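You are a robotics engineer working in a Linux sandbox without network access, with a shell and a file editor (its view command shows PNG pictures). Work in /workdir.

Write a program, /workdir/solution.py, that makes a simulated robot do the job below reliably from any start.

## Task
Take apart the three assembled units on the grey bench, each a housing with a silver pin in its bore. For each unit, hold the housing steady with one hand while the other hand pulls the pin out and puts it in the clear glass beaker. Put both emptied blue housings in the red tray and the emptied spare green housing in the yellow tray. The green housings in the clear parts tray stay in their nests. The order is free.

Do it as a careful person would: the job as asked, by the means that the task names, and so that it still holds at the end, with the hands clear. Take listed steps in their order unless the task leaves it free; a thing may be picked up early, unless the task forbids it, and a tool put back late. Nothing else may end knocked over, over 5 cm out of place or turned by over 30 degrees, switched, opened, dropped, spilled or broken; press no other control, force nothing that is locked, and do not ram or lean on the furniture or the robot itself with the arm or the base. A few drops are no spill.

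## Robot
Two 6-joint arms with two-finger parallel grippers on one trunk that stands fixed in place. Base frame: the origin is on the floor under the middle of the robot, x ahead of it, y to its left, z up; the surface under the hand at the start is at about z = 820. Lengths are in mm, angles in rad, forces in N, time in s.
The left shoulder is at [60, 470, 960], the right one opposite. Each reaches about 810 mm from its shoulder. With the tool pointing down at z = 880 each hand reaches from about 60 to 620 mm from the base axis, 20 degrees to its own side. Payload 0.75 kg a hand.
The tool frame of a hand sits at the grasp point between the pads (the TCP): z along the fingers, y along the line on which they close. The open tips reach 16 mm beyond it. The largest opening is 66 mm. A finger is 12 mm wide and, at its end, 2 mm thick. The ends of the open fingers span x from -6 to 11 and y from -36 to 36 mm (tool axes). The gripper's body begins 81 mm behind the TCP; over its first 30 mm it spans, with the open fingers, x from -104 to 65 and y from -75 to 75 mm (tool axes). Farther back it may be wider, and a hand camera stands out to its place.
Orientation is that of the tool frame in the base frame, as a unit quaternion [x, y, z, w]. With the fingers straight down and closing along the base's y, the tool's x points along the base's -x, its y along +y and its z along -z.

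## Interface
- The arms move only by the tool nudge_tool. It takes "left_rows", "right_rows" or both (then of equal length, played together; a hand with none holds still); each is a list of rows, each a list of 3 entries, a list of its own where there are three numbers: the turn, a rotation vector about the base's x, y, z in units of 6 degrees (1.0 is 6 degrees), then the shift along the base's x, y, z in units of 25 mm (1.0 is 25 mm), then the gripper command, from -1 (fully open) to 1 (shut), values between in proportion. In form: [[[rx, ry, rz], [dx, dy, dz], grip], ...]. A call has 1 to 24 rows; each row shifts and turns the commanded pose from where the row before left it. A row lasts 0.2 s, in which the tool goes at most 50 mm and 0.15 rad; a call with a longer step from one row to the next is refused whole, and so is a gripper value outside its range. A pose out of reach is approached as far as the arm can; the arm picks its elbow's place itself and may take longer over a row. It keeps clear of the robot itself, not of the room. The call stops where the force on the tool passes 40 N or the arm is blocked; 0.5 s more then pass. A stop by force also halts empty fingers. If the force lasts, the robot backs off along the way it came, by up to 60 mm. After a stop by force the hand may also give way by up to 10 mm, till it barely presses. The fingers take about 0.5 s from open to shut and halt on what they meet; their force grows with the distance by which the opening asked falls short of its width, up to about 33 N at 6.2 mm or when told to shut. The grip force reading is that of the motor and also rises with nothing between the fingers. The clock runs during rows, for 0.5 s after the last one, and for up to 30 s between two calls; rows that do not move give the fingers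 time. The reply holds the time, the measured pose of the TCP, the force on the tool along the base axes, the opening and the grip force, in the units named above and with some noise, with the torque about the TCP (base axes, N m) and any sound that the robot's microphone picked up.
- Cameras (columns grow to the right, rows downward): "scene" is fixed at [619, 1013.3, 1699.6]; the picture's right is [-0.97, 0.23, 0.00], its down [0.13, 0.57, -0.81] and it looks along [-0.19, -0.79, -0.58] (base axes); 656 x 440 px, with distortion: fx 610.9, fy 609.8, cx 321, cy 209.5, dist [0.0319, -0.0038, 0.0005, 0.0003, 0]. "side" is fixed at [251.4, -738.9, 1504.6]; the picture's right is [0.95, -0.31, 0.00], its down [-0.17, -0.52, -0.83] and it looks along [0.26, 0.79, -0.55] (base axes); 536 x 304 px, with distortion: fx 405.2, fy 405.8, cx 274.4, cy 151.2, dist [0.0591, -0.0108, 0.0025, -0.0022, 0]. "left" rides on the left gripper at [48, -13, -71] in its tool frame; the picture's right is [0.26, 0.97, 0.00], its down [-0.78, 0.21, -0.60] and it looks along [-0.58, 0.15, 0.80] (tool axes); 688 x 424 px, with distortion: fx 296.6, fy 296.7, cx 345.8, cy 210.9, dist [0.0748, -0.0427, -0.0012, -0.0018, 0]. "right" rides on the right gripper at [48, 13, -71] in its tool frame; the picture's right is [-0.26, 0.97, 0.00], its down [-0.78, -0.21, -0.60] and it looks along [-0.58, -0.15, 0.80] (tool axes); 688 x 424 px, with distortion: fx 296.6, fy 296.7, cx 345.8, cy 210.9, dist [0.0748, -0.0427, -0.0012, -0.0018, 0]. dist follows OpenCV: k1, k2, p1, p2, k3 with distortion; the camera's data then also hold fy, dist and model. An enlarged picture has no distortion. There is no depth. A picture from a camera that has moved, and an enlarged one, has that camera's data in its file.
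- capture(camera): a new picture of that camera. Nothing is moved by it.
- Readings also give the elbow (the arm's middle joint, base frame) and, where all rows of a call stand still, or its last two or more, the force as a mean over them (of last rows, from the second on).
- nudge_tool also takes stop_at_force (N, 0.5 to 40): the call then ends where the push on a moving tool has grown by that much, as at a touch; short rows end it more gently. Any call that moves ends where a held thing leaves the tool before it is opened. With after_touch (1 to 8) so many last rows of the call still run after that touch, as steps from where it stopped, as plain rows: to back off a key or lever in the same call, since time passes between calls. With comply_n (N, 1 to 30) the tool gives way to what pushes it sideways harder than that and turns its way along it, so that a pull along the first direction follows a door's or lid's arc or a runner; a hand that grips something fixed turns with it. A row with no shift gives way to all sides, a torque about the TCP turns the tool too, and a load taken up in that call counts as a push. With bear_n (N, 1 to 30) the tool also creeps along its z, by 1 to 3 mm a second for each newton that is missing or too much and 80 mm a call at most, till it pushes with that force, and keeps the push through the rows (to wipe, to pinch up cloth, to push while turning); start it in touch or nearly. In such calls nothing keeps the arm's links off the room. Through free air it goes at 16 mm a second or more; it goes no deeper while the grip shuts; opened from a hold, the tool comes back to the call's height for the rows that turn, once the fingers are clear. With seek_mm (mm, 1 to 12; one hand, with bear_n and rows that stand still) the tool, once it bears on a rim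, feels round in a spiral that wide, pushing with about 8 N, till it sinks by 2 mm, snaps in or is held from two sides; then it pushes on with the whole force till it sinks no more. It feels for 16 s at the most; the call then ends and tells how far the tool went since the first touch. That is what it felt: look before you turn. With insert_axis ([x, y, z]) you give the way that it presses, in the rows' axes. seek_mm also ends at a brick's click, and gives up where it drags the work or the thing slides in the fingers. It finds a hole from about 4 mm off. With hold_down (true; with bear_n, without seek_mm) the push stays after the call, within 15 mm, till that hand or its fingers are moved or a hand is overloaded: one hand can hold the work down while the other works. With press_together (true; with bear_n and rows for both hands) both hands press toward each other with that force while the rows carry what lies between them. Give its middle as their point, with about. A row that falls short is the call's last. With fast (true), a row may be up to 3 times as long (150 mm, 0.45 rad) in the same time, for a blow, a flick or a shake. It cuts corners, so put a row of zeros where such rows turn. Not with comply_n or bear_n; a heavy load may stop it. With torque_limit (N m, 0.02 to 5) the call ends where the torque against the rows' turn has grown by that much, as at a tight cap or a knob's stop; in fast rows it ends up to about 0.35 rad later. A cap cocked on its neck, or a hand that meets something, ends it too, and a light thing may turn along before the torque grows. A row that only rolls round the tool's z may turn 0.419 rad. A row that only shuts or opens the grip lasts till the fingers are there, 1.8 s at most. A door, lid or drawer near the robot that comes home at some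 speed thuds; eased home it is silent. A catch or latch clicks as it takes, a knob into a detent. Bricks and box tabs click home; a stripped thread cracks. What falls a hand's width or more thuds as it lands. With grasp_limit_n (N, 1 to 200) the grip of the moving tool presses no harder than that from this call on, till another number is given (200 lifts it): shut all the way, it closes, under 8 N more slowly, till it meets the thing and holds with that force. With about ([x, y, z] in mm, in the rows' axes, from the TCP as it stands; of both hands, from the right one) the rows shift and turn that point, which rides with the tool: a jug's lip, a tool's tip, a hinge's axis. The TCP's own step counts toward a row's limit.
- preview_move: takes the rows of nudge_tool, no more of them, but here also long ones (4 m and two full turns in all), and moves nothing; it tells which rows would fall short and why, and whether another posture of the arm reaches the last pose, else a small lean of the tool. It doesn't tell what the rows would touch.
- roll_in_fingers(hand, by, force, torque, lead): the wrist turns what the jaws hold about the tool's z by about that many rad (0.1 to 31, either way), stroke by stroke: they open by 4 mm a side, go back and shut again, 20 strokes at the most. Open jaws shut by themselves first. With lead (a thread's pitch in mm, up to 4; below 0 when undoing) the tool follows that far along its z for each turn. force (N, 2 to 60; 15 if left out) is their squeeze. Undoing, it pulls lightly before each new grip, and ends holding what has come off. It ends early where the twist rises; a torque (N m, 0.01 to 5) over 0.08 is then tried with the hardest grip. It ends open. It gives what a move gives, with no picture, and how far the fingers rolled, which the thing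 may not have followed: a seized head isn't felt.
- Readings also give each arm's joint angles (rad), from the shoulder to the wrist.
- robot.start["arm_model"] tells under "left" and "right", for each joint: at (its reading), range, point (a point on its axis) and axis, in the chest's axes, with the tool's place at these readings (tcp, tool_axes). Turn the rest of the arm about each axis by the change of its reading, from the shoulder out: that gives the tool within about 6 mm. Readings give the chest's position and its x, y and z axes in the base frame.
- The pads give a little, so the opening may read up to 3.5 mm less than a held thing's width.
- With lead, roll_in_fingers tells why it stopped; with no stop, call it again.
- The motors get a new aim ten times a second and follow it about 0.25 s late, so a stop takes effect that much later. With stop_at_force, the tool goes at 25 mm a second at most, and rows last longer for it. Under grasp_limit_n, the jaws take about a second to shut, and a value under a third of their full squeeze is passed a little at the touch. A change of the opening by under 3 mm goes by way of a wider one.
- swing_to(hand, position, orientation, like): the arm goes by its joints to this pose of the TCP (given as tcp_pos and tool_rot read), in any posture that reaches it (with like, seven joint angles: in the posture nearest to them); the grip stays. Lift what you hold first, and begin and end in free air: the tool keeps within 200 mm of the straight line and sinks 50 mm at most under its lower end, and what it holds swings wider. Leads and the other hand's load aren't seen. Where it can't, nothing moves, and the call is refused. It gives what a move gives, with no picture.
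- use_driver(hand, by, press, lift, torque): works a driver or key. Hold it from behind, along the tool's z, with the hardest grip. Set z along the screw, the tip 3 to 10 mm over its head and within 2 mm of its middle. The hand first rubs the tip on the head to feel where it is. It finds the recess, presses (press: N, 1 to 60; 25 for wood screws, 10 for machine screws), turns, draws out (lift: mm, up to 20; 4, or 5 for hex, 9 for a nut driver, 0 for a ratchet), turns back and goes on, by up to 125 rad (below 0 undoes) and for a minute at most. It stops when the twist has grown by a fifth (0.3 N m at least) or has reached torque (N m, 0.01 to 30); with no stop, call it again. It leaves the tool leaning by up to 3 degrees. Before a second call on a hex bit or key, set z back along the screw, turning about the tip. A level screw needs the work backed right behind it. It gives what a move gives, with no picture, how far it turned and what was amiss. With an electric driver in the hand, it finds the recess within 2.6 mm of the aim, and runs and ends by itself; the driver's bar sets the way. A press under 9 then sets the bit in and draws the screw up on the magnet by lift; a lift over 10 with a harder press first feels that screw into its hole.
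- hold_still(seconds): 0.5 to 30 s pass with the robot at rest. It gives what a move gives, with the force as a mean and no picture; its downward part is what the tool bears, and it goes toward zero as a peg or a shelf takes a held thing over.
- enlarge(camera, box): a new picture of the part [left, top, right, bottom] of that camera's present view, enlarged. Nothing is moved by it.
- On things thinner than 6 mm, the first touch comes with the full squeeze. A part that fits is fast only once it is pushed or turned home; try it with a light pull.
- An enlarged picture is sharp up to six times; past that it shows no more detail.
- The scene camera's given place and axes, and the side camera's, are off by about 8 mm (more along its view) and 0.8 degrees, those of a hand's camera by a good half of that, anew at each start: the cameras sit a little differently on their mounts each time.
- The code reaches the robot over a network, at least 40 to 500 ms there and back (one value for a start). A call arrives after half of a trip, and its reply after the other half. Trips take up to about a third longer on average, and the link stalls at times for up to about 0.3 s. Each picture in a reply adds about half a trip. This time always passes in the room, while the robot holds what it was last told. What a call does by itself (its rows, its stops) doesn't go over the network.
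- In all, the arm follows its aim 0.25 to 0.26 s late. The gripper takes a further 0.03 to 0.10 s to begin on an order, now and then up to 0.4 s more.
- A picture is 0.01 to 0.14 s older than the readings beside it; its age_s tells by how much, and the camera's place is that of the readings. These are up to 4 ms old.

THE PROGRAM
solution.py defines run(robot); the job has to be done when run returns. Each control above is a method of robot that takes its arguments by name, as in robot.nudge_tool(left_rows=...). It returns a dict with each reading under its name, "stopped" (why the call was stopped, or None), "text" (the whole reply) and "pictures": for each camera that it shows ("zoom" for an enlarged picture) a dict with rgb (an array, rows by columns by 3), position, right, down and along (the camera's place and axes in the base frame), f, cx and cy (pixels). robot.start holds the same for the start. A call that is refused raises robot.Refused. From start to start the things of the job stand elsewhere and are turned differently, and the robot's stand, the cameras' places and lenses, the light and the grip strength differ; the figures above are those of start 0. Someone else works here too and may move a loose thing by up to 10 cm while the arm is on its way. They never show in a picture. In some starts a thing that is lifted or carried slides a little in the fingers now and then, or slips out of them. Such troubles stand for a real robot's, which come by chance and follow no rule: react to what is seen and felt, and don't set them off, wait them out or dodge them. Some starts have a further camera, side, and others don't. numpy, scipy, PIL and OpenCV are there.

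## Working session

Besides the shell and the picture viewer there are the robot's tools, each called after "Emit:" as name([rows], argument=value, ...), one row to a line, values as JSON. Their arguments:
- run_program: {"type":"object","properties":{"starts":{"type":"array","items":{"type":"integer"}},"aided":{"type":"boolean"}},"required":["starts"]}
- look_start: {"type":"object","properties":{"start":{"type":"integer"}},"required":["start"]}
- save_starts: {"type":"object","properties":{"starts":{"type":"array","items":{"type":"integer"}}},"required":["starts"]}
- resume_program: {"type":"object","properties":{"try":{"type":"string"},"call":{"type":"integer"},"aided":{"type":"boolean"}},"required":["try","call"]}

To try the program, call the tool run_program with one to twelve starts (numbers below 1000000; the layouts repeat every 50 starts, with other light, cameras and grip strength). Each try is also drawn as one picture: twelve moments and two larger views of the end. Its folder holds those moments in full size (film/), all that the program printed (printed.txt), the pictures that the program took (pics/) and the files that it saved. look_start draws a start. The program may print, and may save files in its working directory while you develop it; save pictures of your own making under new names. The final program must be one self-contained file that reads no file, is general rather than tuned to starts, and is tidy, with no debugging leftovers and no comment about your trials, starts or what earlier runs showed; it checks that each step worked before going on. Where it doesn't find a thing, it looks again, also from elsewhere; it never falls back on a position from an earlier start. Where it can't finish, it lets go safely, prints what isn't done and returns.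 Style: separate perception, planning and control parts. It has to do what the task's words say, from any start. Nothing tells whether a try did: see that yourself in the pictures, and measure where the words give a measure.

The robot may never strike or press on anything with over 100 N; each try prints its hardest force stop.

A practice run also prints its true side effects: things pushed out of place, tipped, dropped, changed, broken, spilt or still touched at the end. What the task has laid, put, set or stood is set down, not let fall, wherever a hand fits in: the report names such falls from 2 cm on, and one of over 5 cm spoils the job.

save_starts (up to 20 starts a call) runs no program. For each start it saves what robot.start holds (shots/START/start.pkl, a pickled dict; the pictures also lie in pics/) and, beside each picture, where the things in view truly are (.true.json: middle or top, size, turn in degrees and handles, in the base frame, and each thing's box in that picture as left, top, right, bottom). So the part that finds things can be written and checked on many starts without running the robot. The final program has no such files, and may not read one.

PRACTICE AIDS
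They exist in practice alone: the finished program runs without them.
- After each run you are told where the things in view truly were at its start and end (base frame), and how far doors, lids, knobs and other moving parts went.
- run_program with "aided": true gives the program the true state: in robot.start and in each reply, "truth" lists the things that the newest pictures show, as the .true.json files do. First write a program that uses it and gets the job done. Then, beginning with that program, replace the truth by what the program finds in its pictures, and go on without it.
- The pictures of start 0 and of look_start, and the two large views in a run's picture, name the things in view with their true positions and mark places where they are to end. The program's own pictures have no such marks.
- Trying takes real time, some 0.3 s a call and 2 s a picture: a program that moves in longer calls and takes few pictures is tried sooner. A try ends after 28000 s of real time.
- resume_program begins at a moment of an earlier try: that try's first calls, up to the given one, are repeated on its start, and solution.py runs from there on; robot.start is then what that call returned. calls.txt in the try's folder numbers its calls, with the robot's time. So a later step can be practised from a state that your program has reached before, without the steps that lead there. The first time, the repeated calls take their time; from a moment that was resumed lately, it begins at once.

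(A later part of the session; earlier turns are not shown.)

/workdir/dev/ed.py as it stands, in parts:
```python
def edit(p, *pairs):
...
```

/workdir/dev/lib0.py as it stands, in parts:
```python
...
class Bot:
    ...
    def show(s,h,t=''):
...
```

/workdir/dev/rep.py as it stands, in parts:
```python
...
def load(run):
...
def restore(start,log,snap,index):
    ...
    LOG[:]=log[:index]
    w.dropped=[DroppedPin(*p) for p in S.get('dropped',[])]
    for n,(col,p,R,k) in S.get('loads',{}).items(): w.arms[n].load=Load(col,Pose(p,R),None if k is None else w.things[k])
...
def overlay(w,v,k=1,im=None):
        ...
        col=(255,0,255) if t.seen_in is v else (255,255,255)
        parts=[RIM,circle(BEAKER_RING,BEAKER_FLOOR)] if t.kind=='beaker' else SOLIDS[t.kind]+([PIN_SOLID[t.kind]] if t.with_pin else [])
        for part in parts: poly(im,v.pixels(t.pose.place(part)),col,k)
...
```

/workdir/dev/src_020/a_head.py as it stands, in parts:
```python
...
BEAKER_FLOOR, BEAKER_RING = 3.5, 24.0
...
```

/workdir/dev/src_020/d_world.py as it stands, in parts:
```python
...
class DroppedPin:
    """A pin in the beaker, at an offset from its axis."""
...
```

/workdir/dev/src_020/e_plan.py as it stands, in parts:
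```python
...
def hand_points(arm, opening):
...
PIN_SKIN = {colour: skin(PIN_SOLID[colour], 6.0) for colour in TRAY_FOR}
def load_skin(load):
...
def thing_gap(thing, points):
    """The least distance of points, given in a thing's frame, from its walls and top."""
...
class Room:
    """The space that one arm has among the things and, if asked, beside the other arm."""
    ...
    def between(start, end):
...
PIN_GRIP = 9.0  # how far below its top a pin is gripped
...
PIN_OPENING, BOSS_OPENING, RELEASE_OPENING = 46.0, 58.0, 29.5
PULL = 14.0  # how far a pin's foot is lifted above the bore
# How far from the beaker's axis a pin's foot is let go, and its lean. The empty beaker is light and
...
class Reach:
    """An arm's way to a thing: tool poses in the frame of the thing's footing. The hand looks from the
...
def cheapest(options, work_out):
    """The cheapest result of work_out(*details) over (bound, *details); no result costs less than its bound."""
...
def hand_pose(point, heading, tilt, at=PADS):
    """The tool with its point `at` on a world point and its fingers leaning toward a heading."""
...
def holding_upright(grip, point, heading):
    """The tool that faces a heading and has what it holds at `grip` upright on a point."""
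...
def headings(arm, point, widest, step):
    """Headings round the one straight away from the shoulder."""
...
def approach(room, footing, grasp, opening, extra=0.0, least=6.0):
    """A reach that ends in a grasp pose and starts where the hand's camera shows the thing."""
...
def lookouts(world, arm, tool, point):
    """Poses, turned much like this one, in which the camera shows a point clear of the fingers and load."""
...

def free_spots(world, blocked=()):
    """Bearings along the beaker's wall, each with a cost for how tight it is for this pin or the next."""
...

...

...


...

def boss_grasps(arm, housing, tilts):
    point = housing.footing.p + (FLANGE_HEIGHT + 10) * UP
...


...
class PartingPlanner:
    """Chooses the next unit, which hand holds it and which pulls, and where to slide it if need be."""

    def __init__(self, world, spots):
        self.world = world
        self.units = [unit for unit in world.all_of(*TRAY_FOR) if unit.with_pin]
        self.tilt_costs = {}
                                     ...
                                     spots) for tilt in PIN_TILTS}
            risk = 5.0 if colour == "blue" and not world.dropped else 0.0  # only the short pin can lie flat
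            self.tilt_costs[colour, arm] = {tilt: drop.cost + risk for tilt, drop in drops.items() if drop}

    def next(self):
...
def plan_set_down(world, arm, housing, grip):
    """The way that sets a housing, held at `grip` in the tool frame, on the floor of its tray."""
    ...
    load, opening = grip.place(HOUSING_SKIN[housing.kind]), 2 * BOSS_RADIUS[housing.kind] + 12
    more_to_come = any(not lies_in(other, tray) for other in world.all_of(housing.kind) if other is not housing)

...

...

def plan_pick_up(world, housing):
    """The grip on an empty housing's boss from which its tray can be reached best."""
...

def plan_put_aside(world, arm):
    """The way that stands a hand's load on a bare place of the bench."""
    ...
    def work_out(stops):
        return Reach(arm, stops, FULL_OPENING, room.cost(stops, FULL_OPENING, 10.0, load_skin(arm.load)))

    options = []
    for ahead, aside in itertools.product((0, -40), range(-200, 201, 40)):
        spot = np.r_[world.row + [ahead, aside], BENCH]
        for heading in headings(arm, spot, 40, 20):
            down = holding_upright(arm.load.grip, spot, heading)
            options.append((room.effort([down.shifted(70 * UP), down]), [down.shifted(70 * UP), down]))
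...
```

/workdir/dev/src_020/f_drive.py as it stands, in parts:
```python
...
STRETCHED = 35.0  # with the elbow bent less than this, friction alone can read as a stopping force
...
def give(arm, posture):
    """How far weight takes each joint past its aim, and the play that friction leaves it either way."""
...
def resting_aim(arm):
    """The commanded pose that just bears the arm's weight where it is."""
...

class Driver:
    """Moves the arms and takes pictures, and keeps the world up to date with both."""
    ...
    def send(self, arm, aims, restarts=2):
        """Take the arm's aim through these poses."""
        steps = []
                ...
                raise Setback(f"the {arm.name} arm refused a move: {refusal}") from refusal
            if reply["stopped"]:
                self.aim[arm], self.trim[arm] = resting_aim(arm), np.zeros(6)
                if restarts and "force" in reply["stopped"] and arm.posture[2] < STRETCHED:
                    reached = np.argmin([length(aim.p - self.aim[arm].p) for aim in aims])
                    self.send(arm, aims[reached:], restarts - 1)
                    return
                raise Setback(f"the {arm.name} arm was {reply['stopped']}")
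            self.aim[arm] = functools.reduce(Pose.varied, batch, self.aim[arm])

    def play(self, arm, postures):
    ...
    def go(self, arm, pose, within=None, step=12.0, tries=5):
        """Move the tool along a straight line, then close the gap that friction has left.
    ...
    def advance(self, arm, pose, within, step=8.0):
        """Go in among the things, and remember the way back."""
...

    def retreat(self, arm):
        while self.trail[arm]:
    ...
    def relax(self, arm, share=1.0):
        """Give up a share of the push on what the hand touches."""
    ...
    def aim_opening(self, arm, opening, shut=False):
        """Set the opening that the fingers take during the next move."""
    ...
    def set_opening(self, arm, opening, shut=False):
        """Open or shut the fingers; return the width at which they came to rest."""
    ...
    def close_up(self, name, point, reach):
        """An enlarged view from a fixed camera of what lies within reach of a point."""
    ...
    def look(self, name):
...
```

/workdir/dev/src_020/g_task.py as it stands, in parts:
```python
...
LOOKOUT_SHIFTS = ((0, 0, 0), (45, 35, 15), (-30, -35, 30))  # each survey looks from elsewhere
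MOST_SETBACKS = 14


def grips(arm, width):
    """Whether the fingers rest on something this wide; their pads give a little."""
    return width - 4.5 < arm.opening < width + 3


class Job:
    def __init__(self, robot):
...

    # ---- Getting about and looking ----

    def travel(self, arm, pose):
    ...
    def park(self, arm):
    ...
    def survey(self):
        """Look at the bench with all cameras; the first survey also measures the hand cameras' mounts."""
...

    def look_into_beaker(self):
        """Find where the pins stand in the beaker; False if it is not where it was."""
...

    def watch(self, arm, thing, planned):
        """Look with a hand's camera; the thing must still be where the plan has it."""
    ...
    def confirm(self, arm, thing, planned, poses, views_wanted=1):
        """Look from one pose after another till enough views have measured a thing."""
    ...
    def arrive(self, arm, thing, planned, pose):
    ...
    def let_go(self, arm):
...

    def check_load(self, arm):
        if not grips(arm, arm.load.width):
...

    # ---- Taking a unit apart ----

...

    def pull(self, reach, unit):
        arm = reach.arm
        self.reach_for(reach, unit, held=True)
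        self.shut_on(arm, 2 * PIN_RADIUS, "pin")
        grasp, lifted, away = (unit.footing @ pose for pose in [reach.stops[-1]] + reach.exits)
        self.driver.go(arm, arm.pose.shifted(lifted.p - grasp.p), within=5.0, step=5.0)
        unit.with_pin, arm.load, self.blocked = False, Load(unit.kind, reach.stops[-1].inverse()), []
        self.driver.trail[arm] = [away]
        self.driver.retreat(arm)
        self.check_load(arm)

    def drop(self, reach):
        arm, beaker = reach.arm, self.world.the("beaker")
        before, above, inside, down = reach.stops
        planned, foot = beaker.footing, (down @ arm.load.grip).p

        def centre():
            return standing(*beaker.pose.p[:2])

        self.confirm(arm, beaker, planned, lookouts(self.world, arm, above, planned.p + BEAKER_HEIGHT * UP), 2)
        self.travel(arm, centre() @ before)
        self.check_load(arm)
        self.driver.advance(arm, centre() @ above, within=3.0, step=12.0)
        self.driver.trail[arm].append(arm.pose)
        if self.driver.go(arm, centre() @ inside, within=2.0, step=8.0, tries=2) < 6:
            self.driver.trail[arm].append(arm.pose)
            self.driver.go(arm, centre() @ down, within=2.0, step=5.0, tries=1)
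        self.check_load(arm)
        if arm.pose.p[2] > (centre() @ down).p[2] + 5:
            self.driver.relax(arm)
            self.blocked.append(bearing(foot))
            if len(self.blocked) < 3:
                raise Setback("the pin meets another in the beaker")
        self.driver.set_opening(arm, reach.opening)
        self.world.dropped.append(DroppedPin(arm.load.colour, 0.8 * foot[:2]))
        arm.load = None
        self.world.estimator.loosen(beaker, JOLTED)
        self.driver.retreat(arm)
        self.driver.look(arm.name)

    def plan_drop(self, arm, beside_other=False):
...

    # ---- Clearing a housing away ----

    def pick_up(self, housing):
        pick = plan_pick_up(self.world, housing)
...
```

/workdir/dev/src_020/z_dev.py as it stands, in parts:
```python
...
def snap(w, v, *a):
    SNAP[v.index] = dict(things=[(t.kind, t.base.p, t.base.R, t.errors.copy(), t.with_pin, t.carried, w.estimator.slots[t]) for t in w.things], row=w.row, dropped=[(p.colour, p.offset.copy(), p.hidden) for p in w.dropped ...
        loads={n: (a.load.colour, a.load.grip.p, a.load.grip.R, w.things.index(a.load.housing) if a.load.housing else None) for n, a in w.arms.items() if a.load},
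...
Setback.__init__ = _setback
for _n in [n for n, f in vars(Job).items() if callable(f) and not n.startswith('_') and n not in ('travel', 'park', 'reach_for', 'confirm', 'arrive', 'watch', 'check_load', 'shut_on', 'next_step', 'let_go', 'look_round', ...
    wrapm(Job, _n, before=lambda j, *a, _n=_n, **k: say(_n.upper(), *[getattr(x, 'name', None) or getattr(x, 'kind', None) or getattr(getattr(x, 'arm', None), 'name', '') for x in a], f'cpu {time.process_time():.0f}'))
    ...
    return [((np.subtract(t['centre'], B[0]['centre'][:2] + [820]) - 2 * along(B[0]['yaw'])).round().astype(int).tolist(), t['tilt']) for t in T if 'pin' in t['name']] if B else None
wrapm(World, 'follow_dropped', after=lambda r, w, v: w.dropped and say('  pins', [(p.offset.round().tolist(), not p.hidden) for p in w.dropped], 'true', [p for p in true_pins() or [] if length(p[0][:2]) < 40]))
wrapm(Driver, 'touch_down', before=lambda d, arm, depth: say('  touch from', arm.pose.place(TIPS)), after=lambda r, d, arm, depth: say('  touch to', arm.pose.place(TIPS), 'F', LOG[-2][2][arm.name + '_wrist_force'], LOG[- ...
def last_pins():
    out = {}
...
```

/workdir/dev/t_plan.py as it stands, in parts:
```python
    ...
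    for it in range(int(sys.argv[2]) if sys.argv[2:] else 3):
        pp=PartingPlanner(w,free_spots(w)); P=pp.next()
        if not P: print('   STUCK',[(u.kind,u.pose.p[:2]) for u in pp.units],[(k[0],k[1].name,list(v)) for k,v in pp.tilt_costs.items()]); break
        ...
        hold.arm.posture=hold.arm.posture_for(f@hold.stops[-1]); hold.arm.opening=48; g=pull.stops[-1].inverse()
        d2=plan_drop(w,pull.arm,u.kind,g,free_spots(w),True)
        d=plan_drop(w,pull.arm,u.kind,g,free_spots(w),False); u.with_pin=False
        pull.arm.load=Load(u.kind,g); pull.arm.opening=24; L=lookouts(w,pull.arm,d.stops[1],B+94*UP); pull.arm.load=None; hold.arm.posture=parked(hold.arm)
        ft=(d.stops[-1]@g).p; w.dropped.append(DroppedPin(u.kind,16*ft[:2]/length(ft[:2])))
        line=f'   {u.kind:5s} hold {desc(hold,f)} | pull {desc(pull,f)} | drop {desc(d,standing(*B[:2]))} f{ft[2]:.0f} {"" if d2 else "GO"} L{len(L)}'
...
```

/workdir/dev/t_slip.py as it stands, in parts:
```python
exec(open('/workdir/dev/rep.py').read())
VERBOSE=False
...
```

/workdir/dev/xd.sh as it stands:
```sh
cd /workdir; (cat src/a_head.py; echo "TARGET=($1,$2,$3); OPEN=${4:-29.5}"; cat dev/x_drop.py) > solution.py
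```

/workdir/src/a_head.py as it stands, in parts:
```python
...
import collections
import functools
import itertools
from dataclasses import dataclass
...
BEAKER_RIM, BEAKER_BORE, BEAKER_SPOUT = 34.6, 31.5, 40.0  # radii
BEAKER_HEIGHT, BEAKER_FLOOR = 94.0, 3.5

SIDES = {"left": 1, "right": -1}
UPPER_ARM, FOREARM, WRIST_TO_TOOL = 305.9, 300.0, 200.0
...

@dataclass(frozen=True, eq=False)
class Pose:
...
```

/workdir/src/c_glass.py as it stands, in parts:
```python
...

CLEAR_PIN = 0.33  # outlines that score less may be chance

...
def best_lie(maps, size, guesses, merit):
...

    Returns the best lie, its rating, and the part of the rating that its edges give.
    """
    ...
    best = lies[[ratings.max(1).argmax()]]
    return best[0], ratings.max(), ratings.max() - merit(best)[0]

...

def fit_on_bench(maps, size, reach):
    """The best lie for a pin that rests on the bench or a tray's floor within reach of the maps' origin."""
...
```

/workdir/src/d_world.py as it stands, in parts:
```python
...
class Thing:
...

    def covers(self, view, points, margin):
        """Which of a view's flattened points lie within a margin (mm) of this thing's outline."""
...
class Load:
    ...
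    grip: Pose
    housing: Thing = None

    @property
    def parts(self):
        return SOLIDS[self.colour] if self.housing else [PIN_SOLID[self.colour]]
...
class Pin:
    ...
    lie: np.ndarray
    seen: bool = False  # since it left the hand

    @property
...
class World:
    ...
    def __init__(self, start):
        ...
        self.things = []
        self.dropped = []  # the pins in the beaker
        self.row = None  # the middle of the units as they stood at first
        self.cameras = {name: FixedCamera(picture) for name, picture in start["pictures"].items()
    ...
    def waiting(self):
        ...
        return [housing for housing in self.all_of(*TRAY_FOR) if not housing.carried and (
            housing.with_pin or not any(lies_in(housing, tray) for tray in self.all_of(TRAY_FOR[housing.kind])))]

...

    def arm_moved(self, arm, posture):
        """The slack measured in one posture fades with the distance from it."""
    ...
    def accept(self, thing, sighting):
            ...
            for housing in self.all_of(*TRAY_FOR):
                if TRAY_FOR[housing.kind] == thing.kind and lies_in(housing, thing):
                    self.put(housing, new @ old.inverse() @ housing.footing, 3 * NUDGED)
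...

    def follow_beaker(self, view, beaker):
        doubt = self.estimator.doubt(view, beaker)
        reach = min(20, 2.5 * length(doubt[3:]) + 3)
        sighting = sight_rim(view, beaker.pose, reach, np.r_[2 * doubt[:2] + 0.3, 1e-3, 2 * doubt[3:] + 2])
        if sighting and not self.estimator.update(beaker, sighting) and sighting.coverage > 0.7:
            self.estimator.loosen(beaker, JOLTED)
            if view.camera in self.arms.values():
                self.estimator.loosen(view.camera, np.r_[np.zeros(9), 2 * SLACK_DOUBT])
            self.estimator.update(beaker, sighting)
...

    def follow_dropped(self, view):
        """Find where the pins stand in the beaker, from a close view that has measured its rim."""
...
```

```bash
cd /workdir && cat > /tmp/e2.py <<'E'
import sys; sys.path.insert(0,'dev')
from ed import *
edit('src/a_head.py',('BEAKER_HEIGHT, BEAKER_FLOOR = 94.0, 3.5\n','BEAKER_HEIGHT, BEAKER_FLOOR = 94.0, 3.5\nAT_WALL = 18.5  # how far from the beaker\'s axis a pin stands when it touches the wall\n'))
P='src/d_world.py'
edit(P,
 ('''    housing: Thing = None

''','''    housing: Thing = None
    blocked: tuple = ()  # the bearings in the beaker at which it has not gone down

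'''),
 ('''    seen: bool = False  # since it left the hand
''','''    located: bool = False  # whether its place has been confirmed since it left the hand
'''),
 ('''        self.dropped = []  # the pins in the beaker
''','''        self.dropped, self.strays = [], []  # the pins in the beaker, and those that fell elsewhere
'''),
 ('''    def arm_moved(self, arm, posture):''','''    def unload(self, arm):
        """Note where a hand's load has gone, whether it was let go or slipped out."""
        load, arm.load = arm.load, None
        pose, half = arm.pose @ load.grip, PIN_LENGTH[load.colour] / 2
        if load.housing:
            floors = [tray.pose.p[2] + TRAY_FLOOR for tray in self.all_of(*TRAY_FOR.values()) if tray.holds(pose.p)]
            self.put(load.housing, standing(*pose.p[:2], pose.yaw, max([BENCH] + floors)), NUDGED)
            load.housing.carried, load.housing.seen_in = False, None
            return
        beaker = self.the("beaker")
        offset = (pose.p - beaker.pose.p)[:2]
        if length(offset) < BEAKER_BORE:
            offset *= AT_WALL / max(AT_WALL, length(offset))
            self.dropped.append(Pin(load.colour, np.r_[offset, BEAKER_FLOOR + half, UP]))
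            self.estimator.loosen(beaker, JOLTED)
        else:
            self.strays.append(Pin(load.colour, np.r_[pose.p[:2], BENCH + half, UP]))

    def arm_moved(self, arm, posture):'''),
 ('''    def covers(self, view, points, margin):''','''    def holds(self, point):
        """Whether a point lies well within this tray."""
        return rectangle_gap(self.footing.local([point]), TRAY_WIDTH, TRAY_LENGTH, 12)[0] < -15

    def covers(self, view, points, margin):'''),
 ('''            housing.with_pin or not any(lies_in(housing, tray) for tray in self.all_of(TRAY_FOR[housing.kind])))]''',
  '''            housing.with_pin or not any(tray.holds(housing.pose.p) for tray in self.all_of(TRAY_FOR[housing.kind])))]'''),
 ('and lies_in(housing, thing):','and thing.holds(housing.pose.p):'),
 ('''    def follow_beaker(self, view, beaker):
''','''    def follow_beaker(self, view, beaker):
        """Fit the rim where it is expected; the sighting, if it was taken in."""
'''),
 ('''            self.estimator.update(beaker, sighting)

''','''            self.estimator.update(beaker, sighting)
        return sighting if beaker.measured_in is view else None

'''))
between(P,'    def follow_dropped(self, view):',None,'''    def follow_dropped(self, rims):
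        """Find how the pins lie in the beaker, the clearest first, from close sightings of its rim."""
        maps = [EdgeMap(rim.view, rim.pose.place(BEAKER_HEIGHT * UP) - BEAKER_HEIGHT * UP) for rim in rims]
        settled = []
        for edges in maps:
            edges.explain(RIM, 4.5, filled=False)
        while len(settled) < len(self.dropped):
            groups = [[pin for pin in self.dropped if pin.colour == colour and pin not in settled]
                      for colour in TRAY_FOR]
            _, evidence, lie, group = max((fit_in_beaker(maps, group, settled, len(self.dropped) == 1) + (group,)
                                           for group in groups if group), key=lambda fit: fit[0])
            pin = min(group, key=lambda pin: length(pin.lie[:3] - lie[:3]))
            if evidence > FAINT_PIN:
                pin.lie, pin.located = lie, True
            settled.append(pin)
            for edges in maps:
                edges.explain(pin.pose().place(PIN_SOLID[pin.colour]))

    def find_stray(self, pin, views, middle, reach):
        """Look for a pin within reach of a point of the bench; True if these views show it there."""
        maps = [EdgeMap(view, middle) for view in views]
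        known = [housing.pose.place(np.vstack(SOLIDS[housing.kind] + [PIN_SOLID[housing.kind]] * housing.with_pin))
                 for housing in self.all_of(*TRAY_FOR) if not housing.carried]
        known += [beaker.pose.place(cylinder(BEAKER_RIM, 0, BEAKER_HEIGHT)) for beaker in self.all_of("beaker")]
        known += [other.pose().place(PIN_SOLID[other.colour]) for other in self.strays
                  if other.located and other is not pin]
        for edges, points in itertools.product(maps, known):
            edges.explain(points - middle)
        _, evidence, lie = fit_on_bench(maps, pin.size, reach)
        if evidence > CLEAR_PIN:
            pin.lie, pin.located = lie + np.r_[middle, 0, 0, 0], True
        return evidence > CLEAR_PIN


def in_work_area(point):
    return all(low < value < high for value, (low, high) in zip(point, WORK_AREA))

''')
edit('src/c_glass.py',
 ('CLEAR_PIN = 0.33  # outlines that score less may be chance','FAINT_PIN, CLEAR_PIN = 0.15, 0.33  # the least score for a pin that is expected, and for one that is not'),
 ('Returns the best lie, its rating, and the part of the rating that its edges give.','Returns the best rating, the part of it that the edges give, and the lie that has it.'),
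 ('return best[0], ratings.max(), ratings.max() - merit(best)[0]','return ratings.max(), ratings.max() - merit(best)[0], best[0]'),
 ('''def fit_on_bench(''','''def bore_evidence(views, housing):
    """How clearly some views show a pin in a housing."""
    size = PIN_LENGTH[housing.kind]
    lies = lies_on_grid(3, 0.5, size / 2, UP)
    return np.mean([EdgeMap(view, housing.pose.p).scores(lies, size, 0.5).max() for view in views])


def fit_on_bench('''))

P='src/e_plan.py'
between(P,'PULL = 14.0','@dataclass','''PULL = 20.0  # how far a pin's foot is lifted above the bore or the rim: it may have slid in the fingers
PIN_LEAN, WALL_PUSH = 7.0, 1.5  # of a pin as it is let go at the beaker's wall


''')
between(P,'def free_spots(','def boss_grasps(','''def landing_levels(pins, spot, margins):
    """How high a pin would land on some others at this bearing, were it thicker by each margin."""
    points = np.vstack([np.zeros((0, 3))] + [pin.pose().place(PIN_SKIN[pin.colour]) for pin in pins])
    gaps = np.linalg.norm((points - AT_WALL * along(spot))[:, :2], axis=1) - PIN_RADIUS
    return np.array([points[gaps < margin, 2].max(initial=BEAKER_FLOOR) for margin in margins])


def drop_spots(pins, blocked=()):
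    """Bearings along the beaker's wall, each with a cost for how high this pin and the next may land."""
    def likely_level(spot, others):
        return landing_levels(others, spot, (-1, 1, 3, 5, 7)).mean()

    spots = range(0, 360, 10)
    levels = {spot: likely_level(spot, pins) for spot in spots if all(abs(wrap(spot - bad)) > 25 for bad in blocked)}
    if len(pins) == 1:
        for spot, level in levels.items():
            landed = Pin("blue", np.r_[AT_WALL * along(spot) + (level + PIN_LENGTH["blue"] / 2) * UP, UP])
            levels[spot] += min(likely_level(last, pins + [landed]) for last in spots[::2])
    costs = {}
    for spot in sorted(levels, key=levels.get):
        if len(costs) < 6 and all(abs(wrap(spot - other)) > (15 if pins else 55) for other in costs):
            costs[spot] = (levels[spot] - min(levels.values())) / 4
    return costs


def plan_drop(world, arm, colour, grip, spots, beside_other=False):
    """The way that lowers a pin, held at `grip` in the tool frame, deepest into the beaker.

    The pin leans inward as it is let go, so that it lands on its inner edge and rocks toward the wall.
    """
    beaker = world.the("beaker")
    centre = standing(*beaker.pose.p[:2])
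    room = Room(world, arm, [beaker], beside_other)
    pin = grip.place(PIN_SKIN[colour])
    fingers = hand_points(arm, RELEASE_OPENING)
    fingers = fingers[fingers[:, 2] > -60]

    def on_spot(spot, heading):
        foot = centre.p + AT_WALL * along(spot)
        return holding_upright(grip, foot, heading).turned(PIN_LEAN * along(spot - 90), foot)

    def over_rim(heading, lean):
        upright = holding_upright(grip, centre.p + (BEAKER_HEIGHT + PULL) * UP, heading)
        return upright.turned(-lean * upright.R[:, 1], upright.place(PADS))

    def work_out(spot, heading, foot, lean, extra):
        above, down = over_rim(heading, lean), on_spot(spot, heading).shifted(foot * UP)
        stops = [above.shifted(5 * UP - 60 * along(heading)), above, down.shifted(max(8, 70 - foot) * UP),
                 down.shifted(WALL_PUSH * along(spot))]
        cost = room.cost(stops, RELEASE_OPENING, 10.0, pin) + extra
        return Reach(arm, [centre.inverse() @ pose for pose in stops], RELEASE_OPENING, cost)

    options = []
    for spot, heading in itertools.product(spots, headings(arm, centre.p, 48, 12)):
        effort = room.effort([on_spot(spot, heading).shifted(70 * UP)])
        if effort == np.inf:
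            continue
        points, foot = centre.local(on_spot(spot, heading).place(fingers)), 80.0
        pile, = landing_levels(world.dropped, spot, [-1])
        while foot > pile + 5 and thing_gap(beaker, points + (foot - 2) * UP) > 1.5:
            foot -= 2
        for lean in (0, 6, 12):
            extra = spots[spot] + foot / 5 + lean / 8
            options.append((max(effort, room.effort([over_rim(heading, lean)])) + extra,
                            spot, heading, foot, lean, extra))
    return cheapest(options, work_out)


def plan_fetch(world, pin):
    """The grip on a stray pin from which it can be put in the beaker, and the frame it is given in."""
    spots = drop_spots(world.dropped)

    def grasp_in_frame(heading, tilt):
        return hand_pose((pin.size - PIN_GRIP - 2) * UP, heading, tilt)

    @functools.lru_cache(maxsize=None)
    def dropping_cost(arm, tilt):
        dropping = plan_drop(world, arm, pin.colour, grasp_in_frame(0, tilt).inverse(), spots)
        return dropping.cost if dropping else np.inf

    options = []
    for arm in world.arms.values():
        room = Room(world, arm)
        for end, heading, tilt in itertools.product((1, -1), range(0, 360, 15), (42, 52, 62, 72, 82)):
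            grasp = pin.pose(end) @ grasp_in_frame(heading, tilt)
            if abs(grasp.R[2, 1]) < 0.1 and grasp.R[2, 2] < -0.4 and room.effort([grasp]) < np.inf:
                extra = dropping_cost(arm, tilt)
                options.append((room.effort([grasp]) + extra, room, grasp, extra))
    footing = standing(*pin.lie[:2])
    return cheapest(options, lambda room, grasp, extra: approach(room, footing, grasp, PIN_OPENING, extra, 3.0))


''')
edit(P,
 ('''            risk = 5.0 if colour == "blue" and not world.dropped else 0.0  # only the short pin can lie flat''',
  '''            risk = 5.0 if colour == "green" and not world.dropped else 0.0  # the short pin topples when alone'''),
 ('more_to_come = any(not lies_in(other, tray) for','more_to_come = any(not tray.holds(other.pose.p) for'),
 ('''    def __init__(self, world, spots):
        self.world = world
''','''    def __init__(self, world):
        self.world, spots = world, drop_spots(world.dropped)
'''))

P='src/f_drive.py'
edit(P,
 ('''            if reply["stopped"]:
                self.aim[arm], self.trim[arm] = resting_aim(arm), np.zeros(6)
                if restarts and "force" in reply["stopped"] and arm.posture[2] < STRETCHED:
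                    reached = np.argmin([length(aim.p - self.aim[arm].p) for aim in aims])
                    self.send(arm, aims[reached:], restarts - 1)
                    return
                raise Setback(f"the {arm.name} arm was {reply['stopped']}")
            self.aim[arm] = functools.reduce(Pose.varied, batch, self.aim[arm])
''','''            self.aim[arm], stopped = functools.reduce(Pose.varied, batch, self.aim[arm]), reply["stopped"] or ""
            if stopped:
                self.aim[arm], self.trim[arm] = resting_aim(arm), np.zeros(6)
            if arm.load and ("left the tool" in stopped or not grips(arm, arm.load.width)):
                self.world.unload(arm)
                raise Setback(f"the {arm.name} hand lost its load")
            if "force" in stopped and restarts and arm.posture[2] < STRETCHED:
                reached = np.argmin([length(aim.p - self.aim[arm].p) for aim in aims])
                self.send(arm, aims[reached:], restarts - 1)
                return
            if stopped:
                raise Setback(f"the {arm.name} arm was {stopped}")
'''),
 ('''        """Take the arm's aim through these poses."""''','''        """Take the arm's aim through these poses, and make sure that the hand keeps its load."""'''),
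 ('''class Driver:''','''def grips(arm, width):
    """Whether the fingers rest on something this wide; their pads give a little."""
    return width - 4.5 < arm.opening < width + 3


class Driver:'''),
 ('''    def retreat(self, arm):''','''    def lower(self, arm, pose):
        """Go down in short stages, so as not to press on what is in the way; return the height that is left."""
        start = arm.pose
        self.trail[arm].append(start)
        change = start.change_to(pose)
        stages = int(length(change[3:]) / 7) + 1
        for share in np.arange(1, stages + 1) / stages:
            stop = start.varied(share * change)
            self.go(arm, stop, within=3.0 if share < 1 else 2.0, step=7.0, tries=1)
            if arm.pose.place(TIPS)[2] > stop.place(TIPS)[2] + 3.5:
                height = arm.pose.place(TIPS)[2] - pose.place(TIPS)[2]
                self.relax(arm, 0.7)
                return height
        return 0.0

    def retreat(self, arm):'''))

P='src/g_task.py'
between(P,'MOST_SETBACKS = 14','    # ---- Getting about','''SEARCH_PLACES, SEARCH_REACH = box((310, 470, 630), (-270, -90, 90, 270), [BENCH]), 95.0
MOST_SLIDE = 18.0  # how far a load may have slid in the fingers
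MOST_ATTEMPTS, MOST_STEPS = 8, 36


class Job:
    def __init__(self, robot):
        self.world = World(robot.start)
        self.driver = Driver(robot, self.world)
        self.arms = list(self.world.arms.values())
        self.surveys = 0

''')
between(P,'    def look_into_beaker(self):','    def watch(','''    def close_ups(self, point, reach):
        return [self.driver.close_up(name, point, reach) for name in self.world.cameras]

    def look_into_beaker(self):
        """Find how the pins lie in the beaker; False if it is not where it was."""
        rims = [self.world.follow_beaker(view, beaker) for beaker in self.world.all_of("beaker")
                for view in self.close_ups(beaker.pose.p + 55 * UP, 85)]
        if any(rims):
            self.world.follow_dropped(list(filter(None, rims)))
        return any(rims)

    def take_stock(self):
        """Notice what has been moved, and search for what the fixed cameras do not show."""
        world = self.world
        if self.surveys:
            self.clear_hands()
            views = [self.driver.look(name) for name in world.cameras]
            needed = world.all_of(*TRAY_FOR.values()) + world.waiting()
            unchecked = [thing for thing in world.things if thing.seen_in is None and not thing.carried]
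            if self.look_into_beaker() and all(thing.seen_in in views for thing in needed + unchecked):
                return
        for _ in LOOKOUT_SHIFTS:
            self.survey()
            if not world.missing() or self.surveys > len(LOOKOUT_SHIFTS):
                break
        self.look_into_beaker()

    def search_for(self, pin):
        """Look in the bores and over the bench for a pin that has not been seen since it left the hand."""
        world, in_beaker = self.world, pin in self.world.dropped
        pins, place = (world.dropped, world.the("beaker").footing.p) if in_beaker else (world.strays, pin.lie[:3])
        for housing in world.all_of(pin.colour):
            if not in_beaker and not housing.with_pin and length((housing.pose.p - place)[:2]) < 40:
                if bore_evidence(self.close_ups(housing.pose.p + 30 * UP, 85), housing) > CLEAR_PIN:
                    housing.with_pin = True
                    pins.remove(pin)
                    return
        for middle in [np.r_[place[:2], BENCH]] + sorted(SEARCH_PLACES, key=lambda other: length(other - place)):
            if world.find_stray(pin, self.close_ups(middle, SEARCH_REACH + 30), middle, SEARCH_REACH):
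                pins.remove(pin)
                world.strays.append(pin)
                return
        if not in_beaker:
            raise Setback("a fallen pin was not found")
        pin.located = True  # it is hidden behind the others

''')
between(P,'    def check_load(self, arm):','    # ---- Taking a unit apart','''    def release(self, arm, opening):
        """Let go of the load, and see where it has come to rest."""
        self.world.unload(arm)
        self.driver.set_opening(arm, opening)
        self.driver.retreat(arm)
        self.driver.look(arm.name)

    def clear_hands(self):
        for arm in sorted(self.arms, key=lambda arm: -arm.pose.p[2]):
            self.let_go(arm)
            self.park(arm)

    def put_aside(self, arm, load):
        """Stand a load on the bench, where either hand can take it up anew."""
        placing = plan_put_aside(self.world, arm, load)
        if not placing:
            raise Setback(f"the {arm.name} hand has no place for its load")
        above, down = placing.stops
        self.travel(arm, above)
        self.driver.advance(arm, down.shifted(MOST_SLIDE * UP), within=3.0)
        self.driver.lower(arm, down)
        self.release(arm, load.width + 12)

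''')
between(P,'    def pull(self, reach, unit):','    # ---- Clearing a housing away','''    def pull(self, reach, unit):
        arm = reach.arm
        self.reach_for(reach, unit, held=True)
        self.shut_on(arm, 2 * PIN_RADIUS, "pin")
        grasp, lifted, away = (unit.footing @ pose for pose in [reach.stops[-1]] + reach.exits)
        unit.with_pin, arm.load = False, Load(unit.kind, reach.stops[-1].inverse())
        try:
            self.driver.go(arm, arm.pose.shifted(lifted.p - grasp.p), within=5.0, step=5.0)
        except Setback:
            if arm.load:  # the pin is not clear of the bore, so it is left there
                unit.with_pin, arm.load = True, None
            raise
        self.driver.trail[arm] = [away]
        self.driver.retreat(arm)

    def plan_drop(self, arm, load, beside_other=False):
        spots = drop_spots(self.world.dropped, load.blocked)
        return plan_drop(self.world, arm, load.colour, load.grip, spots, beside_other)

    def drop(self, arm, load, reach=None):
        reach, beaker = reach or self.plan_drop(arm, load), self.world.the("beaker")
        if not reach:
            raise Setback(f"the {arm.name} hand cannot reach the beaker")
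        planned = beaker.footing
        looks = lookouts(self.world, arm, reach.stops[1], planned.p + BEAKER_HEIGHT * UP)
        self.confirm(arm, beaker, planned, looks, views_wanted=2)
        before, above, inside, down = (standing(*beaker.pose.p[:2]) @ stop for stop in reach.stops)
        self.travel(arm, before)
        self.driver.advance(arm, above, within=3.0, step=12.0)
        self.driver.advance(arm, above.varied(above.change_to(inside) / 3), within=3.0)
        if self.driver.lower(arm, inside) or self.driver.lower(arm, down):
            load.blocked += (bearing((reach.stops[-1] @ load.grip).p),)
            foot = (arm.pose @ load.grip).p[2] - BENCH
            if foot > (45, 62, 75, 85)[min(3, len(load.blocked) - 1)]:
                raise Setback("the pin meets another in the beaker")
        self.release(arm, reach.opening)

    def take_apart(self, _units):
        parting = PartingPlanner(self.world).next()
        if not parting:
            raise Setback("no unit can be reached with both hands")
        if parting.slide:
            self.slide(parting)
            return
        holder, puller = parting.hold.arm, parting.pull.arm
        self.hold(parting.hold, parting.unit)
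        self.pull(parting.pull, parting.unit)
        dropping = self.plan_drop(puller, puller.load, beside_other=True)
        if dropping:
            self.drop(puller, puller.load, dropping)
        self.park(puller)
        self.let_go(holder)
        self.driver.look(holder.name)

    def fetch(self, pin):
        """Take up a pin that has fallen on the bench."""
        reach, planned = plan_fetch(self.world, pin), standing(*pin.lie[:2])
        if not reach:
            raise Setback("a fallen pin cannot be reached")
        arm, former, pin.located = reach.arm, pin.lie, False
        self.driver.aim_opening(arm, reach.opening)
        self.travel(arm, planned @ reach.stops[0])
        if (not self.world.find_stray(pin, [self.driver.look(arm.name)], planned.p, 12.0)
                or abs(pin.lie[3:] @ former[3:]) < 0.97):
            raise Setback(f"the fallen pin is not as expected before the {arm.name} hand")
        twist = wrap(bearing(pin.lie[3:]) - bearing(former[3:]), 180) if abs(former[5]) < 0.7 else 0.0
        _, near, grasp = (standing(*pin.lie[:2], twist) @ stop for stop in reach.stops)
        pin.located = False
        self.driver.advance(arm, near, within=3.0, step=12.0)
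        self.driver.advance(arm, grasp, within=1.5)
        self.shut_on(arm, 2 * PIN_RADIUS, "pin")
        self.world.strays.remove(pin)
        foot = max((pin.pose(end) for end in (1, -1)), key=lambda pose: length(pose.p - grasp.place(PADS)))
        self.lift(arm, Load(pin.colour, grasp.inverse() @ foot))

''')
between(P,'    def pick_up(self, housing):',None,'''    def lift(self, arm, load):
        arm.load, self.driver.trail[arm] = load, [arm.pose.shifted(65 * UP)]
        self.driver.retreat(arm)

    def clear_away(self, housing):
        pick = plan_pick_up(self.world, housing)
        if not pick:
            raise Setback(f"a {housing} cannot be taken to its tray")
        self.reach_for(pick, housing)
        self.shut_on(pick.arm, 2 * BOSS_RADIUS[housing.kind], "housing")
        housing.carried = True
        self.lift(pick.arm, Load(housing.kind, pick.stops[-1].inverse(), housing))
        self.set_down(pick.arm, pick.arm.load)

    def set_down(self, arm, load):
        tray = self.world.the(TRAY_FOR[load.colour])
        placing, planned = plan_set_down(self.world, arm, load.housing, load.grip), tray.footing
        if not placing:
            raise Setback(f"the {arm.name} hand cannot reach the {tray}")
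        self.arrive(arm, tray, planned, planned @ placing.stops[0])
        _, above, down = (tray.footing @ stop for stop in placing.stops)
        self.driver.advance(arm, above, within=4.0, step=12.0)
        self.driver.advance(arm, down.shifted(MOST_SLIDE * UP), within=2.0)
        self.driver.lower(arm, down)
        self.release(arm, placing.opening)

    # ---- The whole job ----

    def open_steps(self):
        """The steps that can come next, each as (method, *arguments), the most pressing first."""
        world = self.world
        for arm in self.arms:
            if arm.load:
                return [(step, arm, arm.load)
                        for step in (self.set_down if arm.load.housing else self.drop, self.put_aside)]
        units = tuple(housing for housing in world.waiting() if housing.with_pin)
        return ([(self.search_for, pin) for pin in world.strays + world.dropped if not pin.located]
                + [(self.fetch, pin) for pin in world.strays if pin.located]
                + [(self.clear_away, housing) for housing in world.waiting() if not housing.with_pin]
                + [(self.take_apart, units)] * bool(units))

    def work(self):
        """Go on till nothing is left to try. A step that keeps failing makes way for the others."""
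        attempts = collections.Counter()
        for _ in range(MOST_STEPS):
            with contextlib.suppress(Setback):
                self.take_stock()
                steps = [step for step in self.open_steps() if attempts[step] < MOST_ATTEMPTS]
                if not steps:
                    return
                method, *arguments = step = min(steps, key=lambda step: attempts[step] // 4)
                attempts[step] += 1
                method(*arguments)

    def finish(self):
        """Leave the hands empty and clear, however far the job has got."""
        for arm in self.arms * 2:
            with contextlib.suppress(Setback):
                self.clear_hands()
                if arm.load:
                    self.put_aside(arm, arm.load)
                    self.park(arm)

    def undone(self):
        """What is left of the job, in words."""
        world = self.world
        notes = [f"a {Thing(kind, None)} was not found" for kind in world.missing()]
        notes += [f"a {housing} " + ("still has its pin" if housing.with_pin else "is not in its tray")
                  for housing in world.waiting()]
        notes += [f"a {housing} was not seen in its tray" for housing in world.all_of(*TRAY_FOR)
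                  if housing.seen_in is None and housing not in world.waiting()]
        notes += ["a pin fell and is not in the beaker" for _ in world.strays]
        return notes + [f"the {arm.name} hand still holds a part" for arm in self.arms if arm.load]


def run(robot):
    job = Job(robot)
    job.work()
    job.finish()
    for note in job.undone():
        print("Not done:", note)
''')
edit('src/a_head.py',('import functools\n','import contextlib\nimport functools\n'))
edit('src/e_plan.py',('def plan_put_aside(world, arm):','def plan_put_aside(world, arm, load):'),('load_skin(arm.load)))\n\n    options = []\n    for ahead','load_skin(load)))\n\n    options = []\n    for ahead'),('holding_upright(arm.load.grip, spot','holding_upright(load.grip, spot'))
edit('src/z_dev.py',
 ("dropped=[(p.colour, p.offset.copy(), p.hidden) for p in w.dropped]","pins=[[(p.colour, p.lie.copy(), p.located) for p in L] for L in (w.dropped, w.strays)]"),
 ("[(p.offset.round().tolist(), not p.hidden) for p in w.dropped]","[(p.colour[0], p.lie[:3].round().astype(int).tolist(), int(np.degrees(np.arccos(min(1, abs(p.lie[5])))))) for p in w.dropped], len(v), [round(e, 2) for e in EV[-5:]], EV.clear() or ''"),
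 ("'plan_drop', 'look_into_beaker')","'plan_drop', 'look_into_beaker', 'close_ups', 'open_steps', 'release', 'lift', 'undone', 'work')"),
 ("def last_pins():","""EV = []
_best_lie = best_lie
def best_lie(*a):
    r = _best_lie(*a); EV.append(float(r[1])); return r
_bore = bore_evidence
def bore_evidence(*a):
    r = _bore(*a); say('  bore', round(r, 2)); return r
wrapm(World, 'find_stray', after=lambda r, w, pin, views, middle, reach: say('  stray', middle, r, round(EV.pop(), 2), pin.lie[:3], (pin.lie[3:] * 10), [(t['centre'], t['tilt'], t['yaw']) for t in truth_now() if 'pin' in t['name']] if r else ''))
wrapm(Driver, 'lower', after=lambda r, d, arm, pose: say('  lower', round(r, 1), 'foot', round((arm.pose @ arm.load.grip).p[2] - BENCH)))
def last_pins():"""))
edit('dev/rep.py',("w.dropped=[DroppedPin(*p) for p in S.get('dropped',[])]","w.dropped,w.strays=[[Pin(*p) for p in L] for L in S.get('pins',[[],[]])]"),
 (",circle(BEAKER_RING,BEAKER_FLOOR)]",",circle(24,BEAKER_FLOOR)]"))
edit('dev/t_plan.py',("PartingPlanner(w,free_spots(w))","PartingPlanner(w)"),("g,free_spots(w),True","g,drop_spots(w.dropped),True"),("g,free_spots(w),False","g,drop_spots(w.dropped),False"),
 ("DroppedPin(u.kind,16*ft[:2]/length(ft[:2]))","Pin(u.kind,np.r_[18*ft[:2]/length(ft[:2]),3.5+PIN_LENGTH[u.kind]/2,UP])"))
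E
python /tmp/e2.py && dev/mk.sh && OMP_NUM_THREADS=1 timeout 500 python dev/t_plan.py "range(0,8)"
```

```text
2380 solution.py
0 beaker [569.   1.] [692, 693]
   blue  hold R t46 e107 | pull L t47 e44 | drop L t54 e40 f46  L2 | pick R t31 e88 set R t31 e41
   blue  hold R t46 e90 | pull L t47 e75 | drop L t41 e42 f50  L2 | pick R t22 e58 set R t22 e49
   green hold R t46 e60 | pull L t47 e101 | drop L t47 e43 f62  L2 | pick L t12 e67 set L t12 e64
1 beaker [587.  35.] [683, 729]
   blue  hold R t46 e102 | pull L t47 e62 | drop L t54 e38 f44  L2 | pick R t31 e78 set R t31 e38
   blue  hold R t46 e80 | pull L t47 e86 | drop L t42 e44 f50  L2 | pick R t22 e41 set R t22 e43
   green hold R t46 e43 | pull L t62 e110 | drop L t58 e46 f62  L2 | pick L t22 e90 set L t22 e42
2 beaker [564.  32.] [667, 711]
   blue  hold R t46 e102 | pull L t42 e53 | drop L t49 e43 f44  L2 | pick R t22 e79 set R t22 e37
   blue  hold R t46 e80 | pull L t42 e81 | drop L t35 e38 f48  L2 | pick R t39 e48 set R t39 e42
   green hold R t46 e43 | pull L t42 e99 | drop L t42 e47 f62  L2 | pick L t12 e78 set L t12 e65
3 beaker [485.   1.] [632, 634]
   blue  hold R t46 e107 | pull L t47 e44 | drop L t54 e40 f44  L1 | pick R t12 e76 set R t12 e51
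   blue  hold R t46 e90 | pull L t42 e69 | drop L t47 e46 f46  L2 | pick R t12 e51 set R t12 e61
   green hold L t46 e103 | pull R t42 e49 | drop R t48 e47 f56  L2 | pick L t12 e67 set L t12 e44
4 beaker [529. -55.] [703, 626]
   blue  hold R t46 e97 | pull L t47 e38 | drop L t54 e35 f46  L2 | pick R t31 e79 set R t31 e37
   blue  hold R t46 e79 | pull L t47 e67 | drop L t42 e35 f50  L1 | pick R t45 e73 set R t45 e35
   green hold L t46 e93 | pull R t42 e37 | drop R t49 e57 f54  L2 | pick L t31 e71 set L t31 e41
5 beaker [555. -60.] [725, 642]
   blue  hold L t46 e67 | pull R t42 e81 | drop R t49 e50 f42  L2 | pick R t22 e62 set R t22 e41
   green hold L t46 e86 | pull R t42 e48 | drop R t35 e43 f58  L2 | pick L t22 e60 set L t22 e39
   blue  hold R t46 e101 | pull L t62 e34 | drop L t69 e37 f52  L2 | pick R t12 e75 set R t12 e38
6 beaker [553.  -8.] [686, 675]
   blue  hold L t46 e79 | pull R t42 e71 | drop R t49 e39 f44  L2 | pick R t22 e47 set R t22 e55
   blue  hold L t46 e39 | pull R t42 e88 | drop R t37 e41 f50  L2 | pick R t12 e65 set R t12 e56
   green hold R t46 e48 | pull L t42 e82 | drop L t49 e35 f52  L2 | pick L t12 e55 set L t12 e43
7 beaker [644.  37.] [727, 773]
   blue  hold R t46 e91 | pull L t47 e42 | drop L t53 e33 f46  L2 | pick R t31 e69 set R t31 e41
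   blue  hold R t46 e69 | pull L t52 e84 | drop L t53 e35 f52  L2 | pick R t39 e52 set R t39 e45
   green hold R t46 e40 | pull L t62 e109 | drop L t59 e37 f62  L2 | pick L t12 e67 set L t12 e56
```

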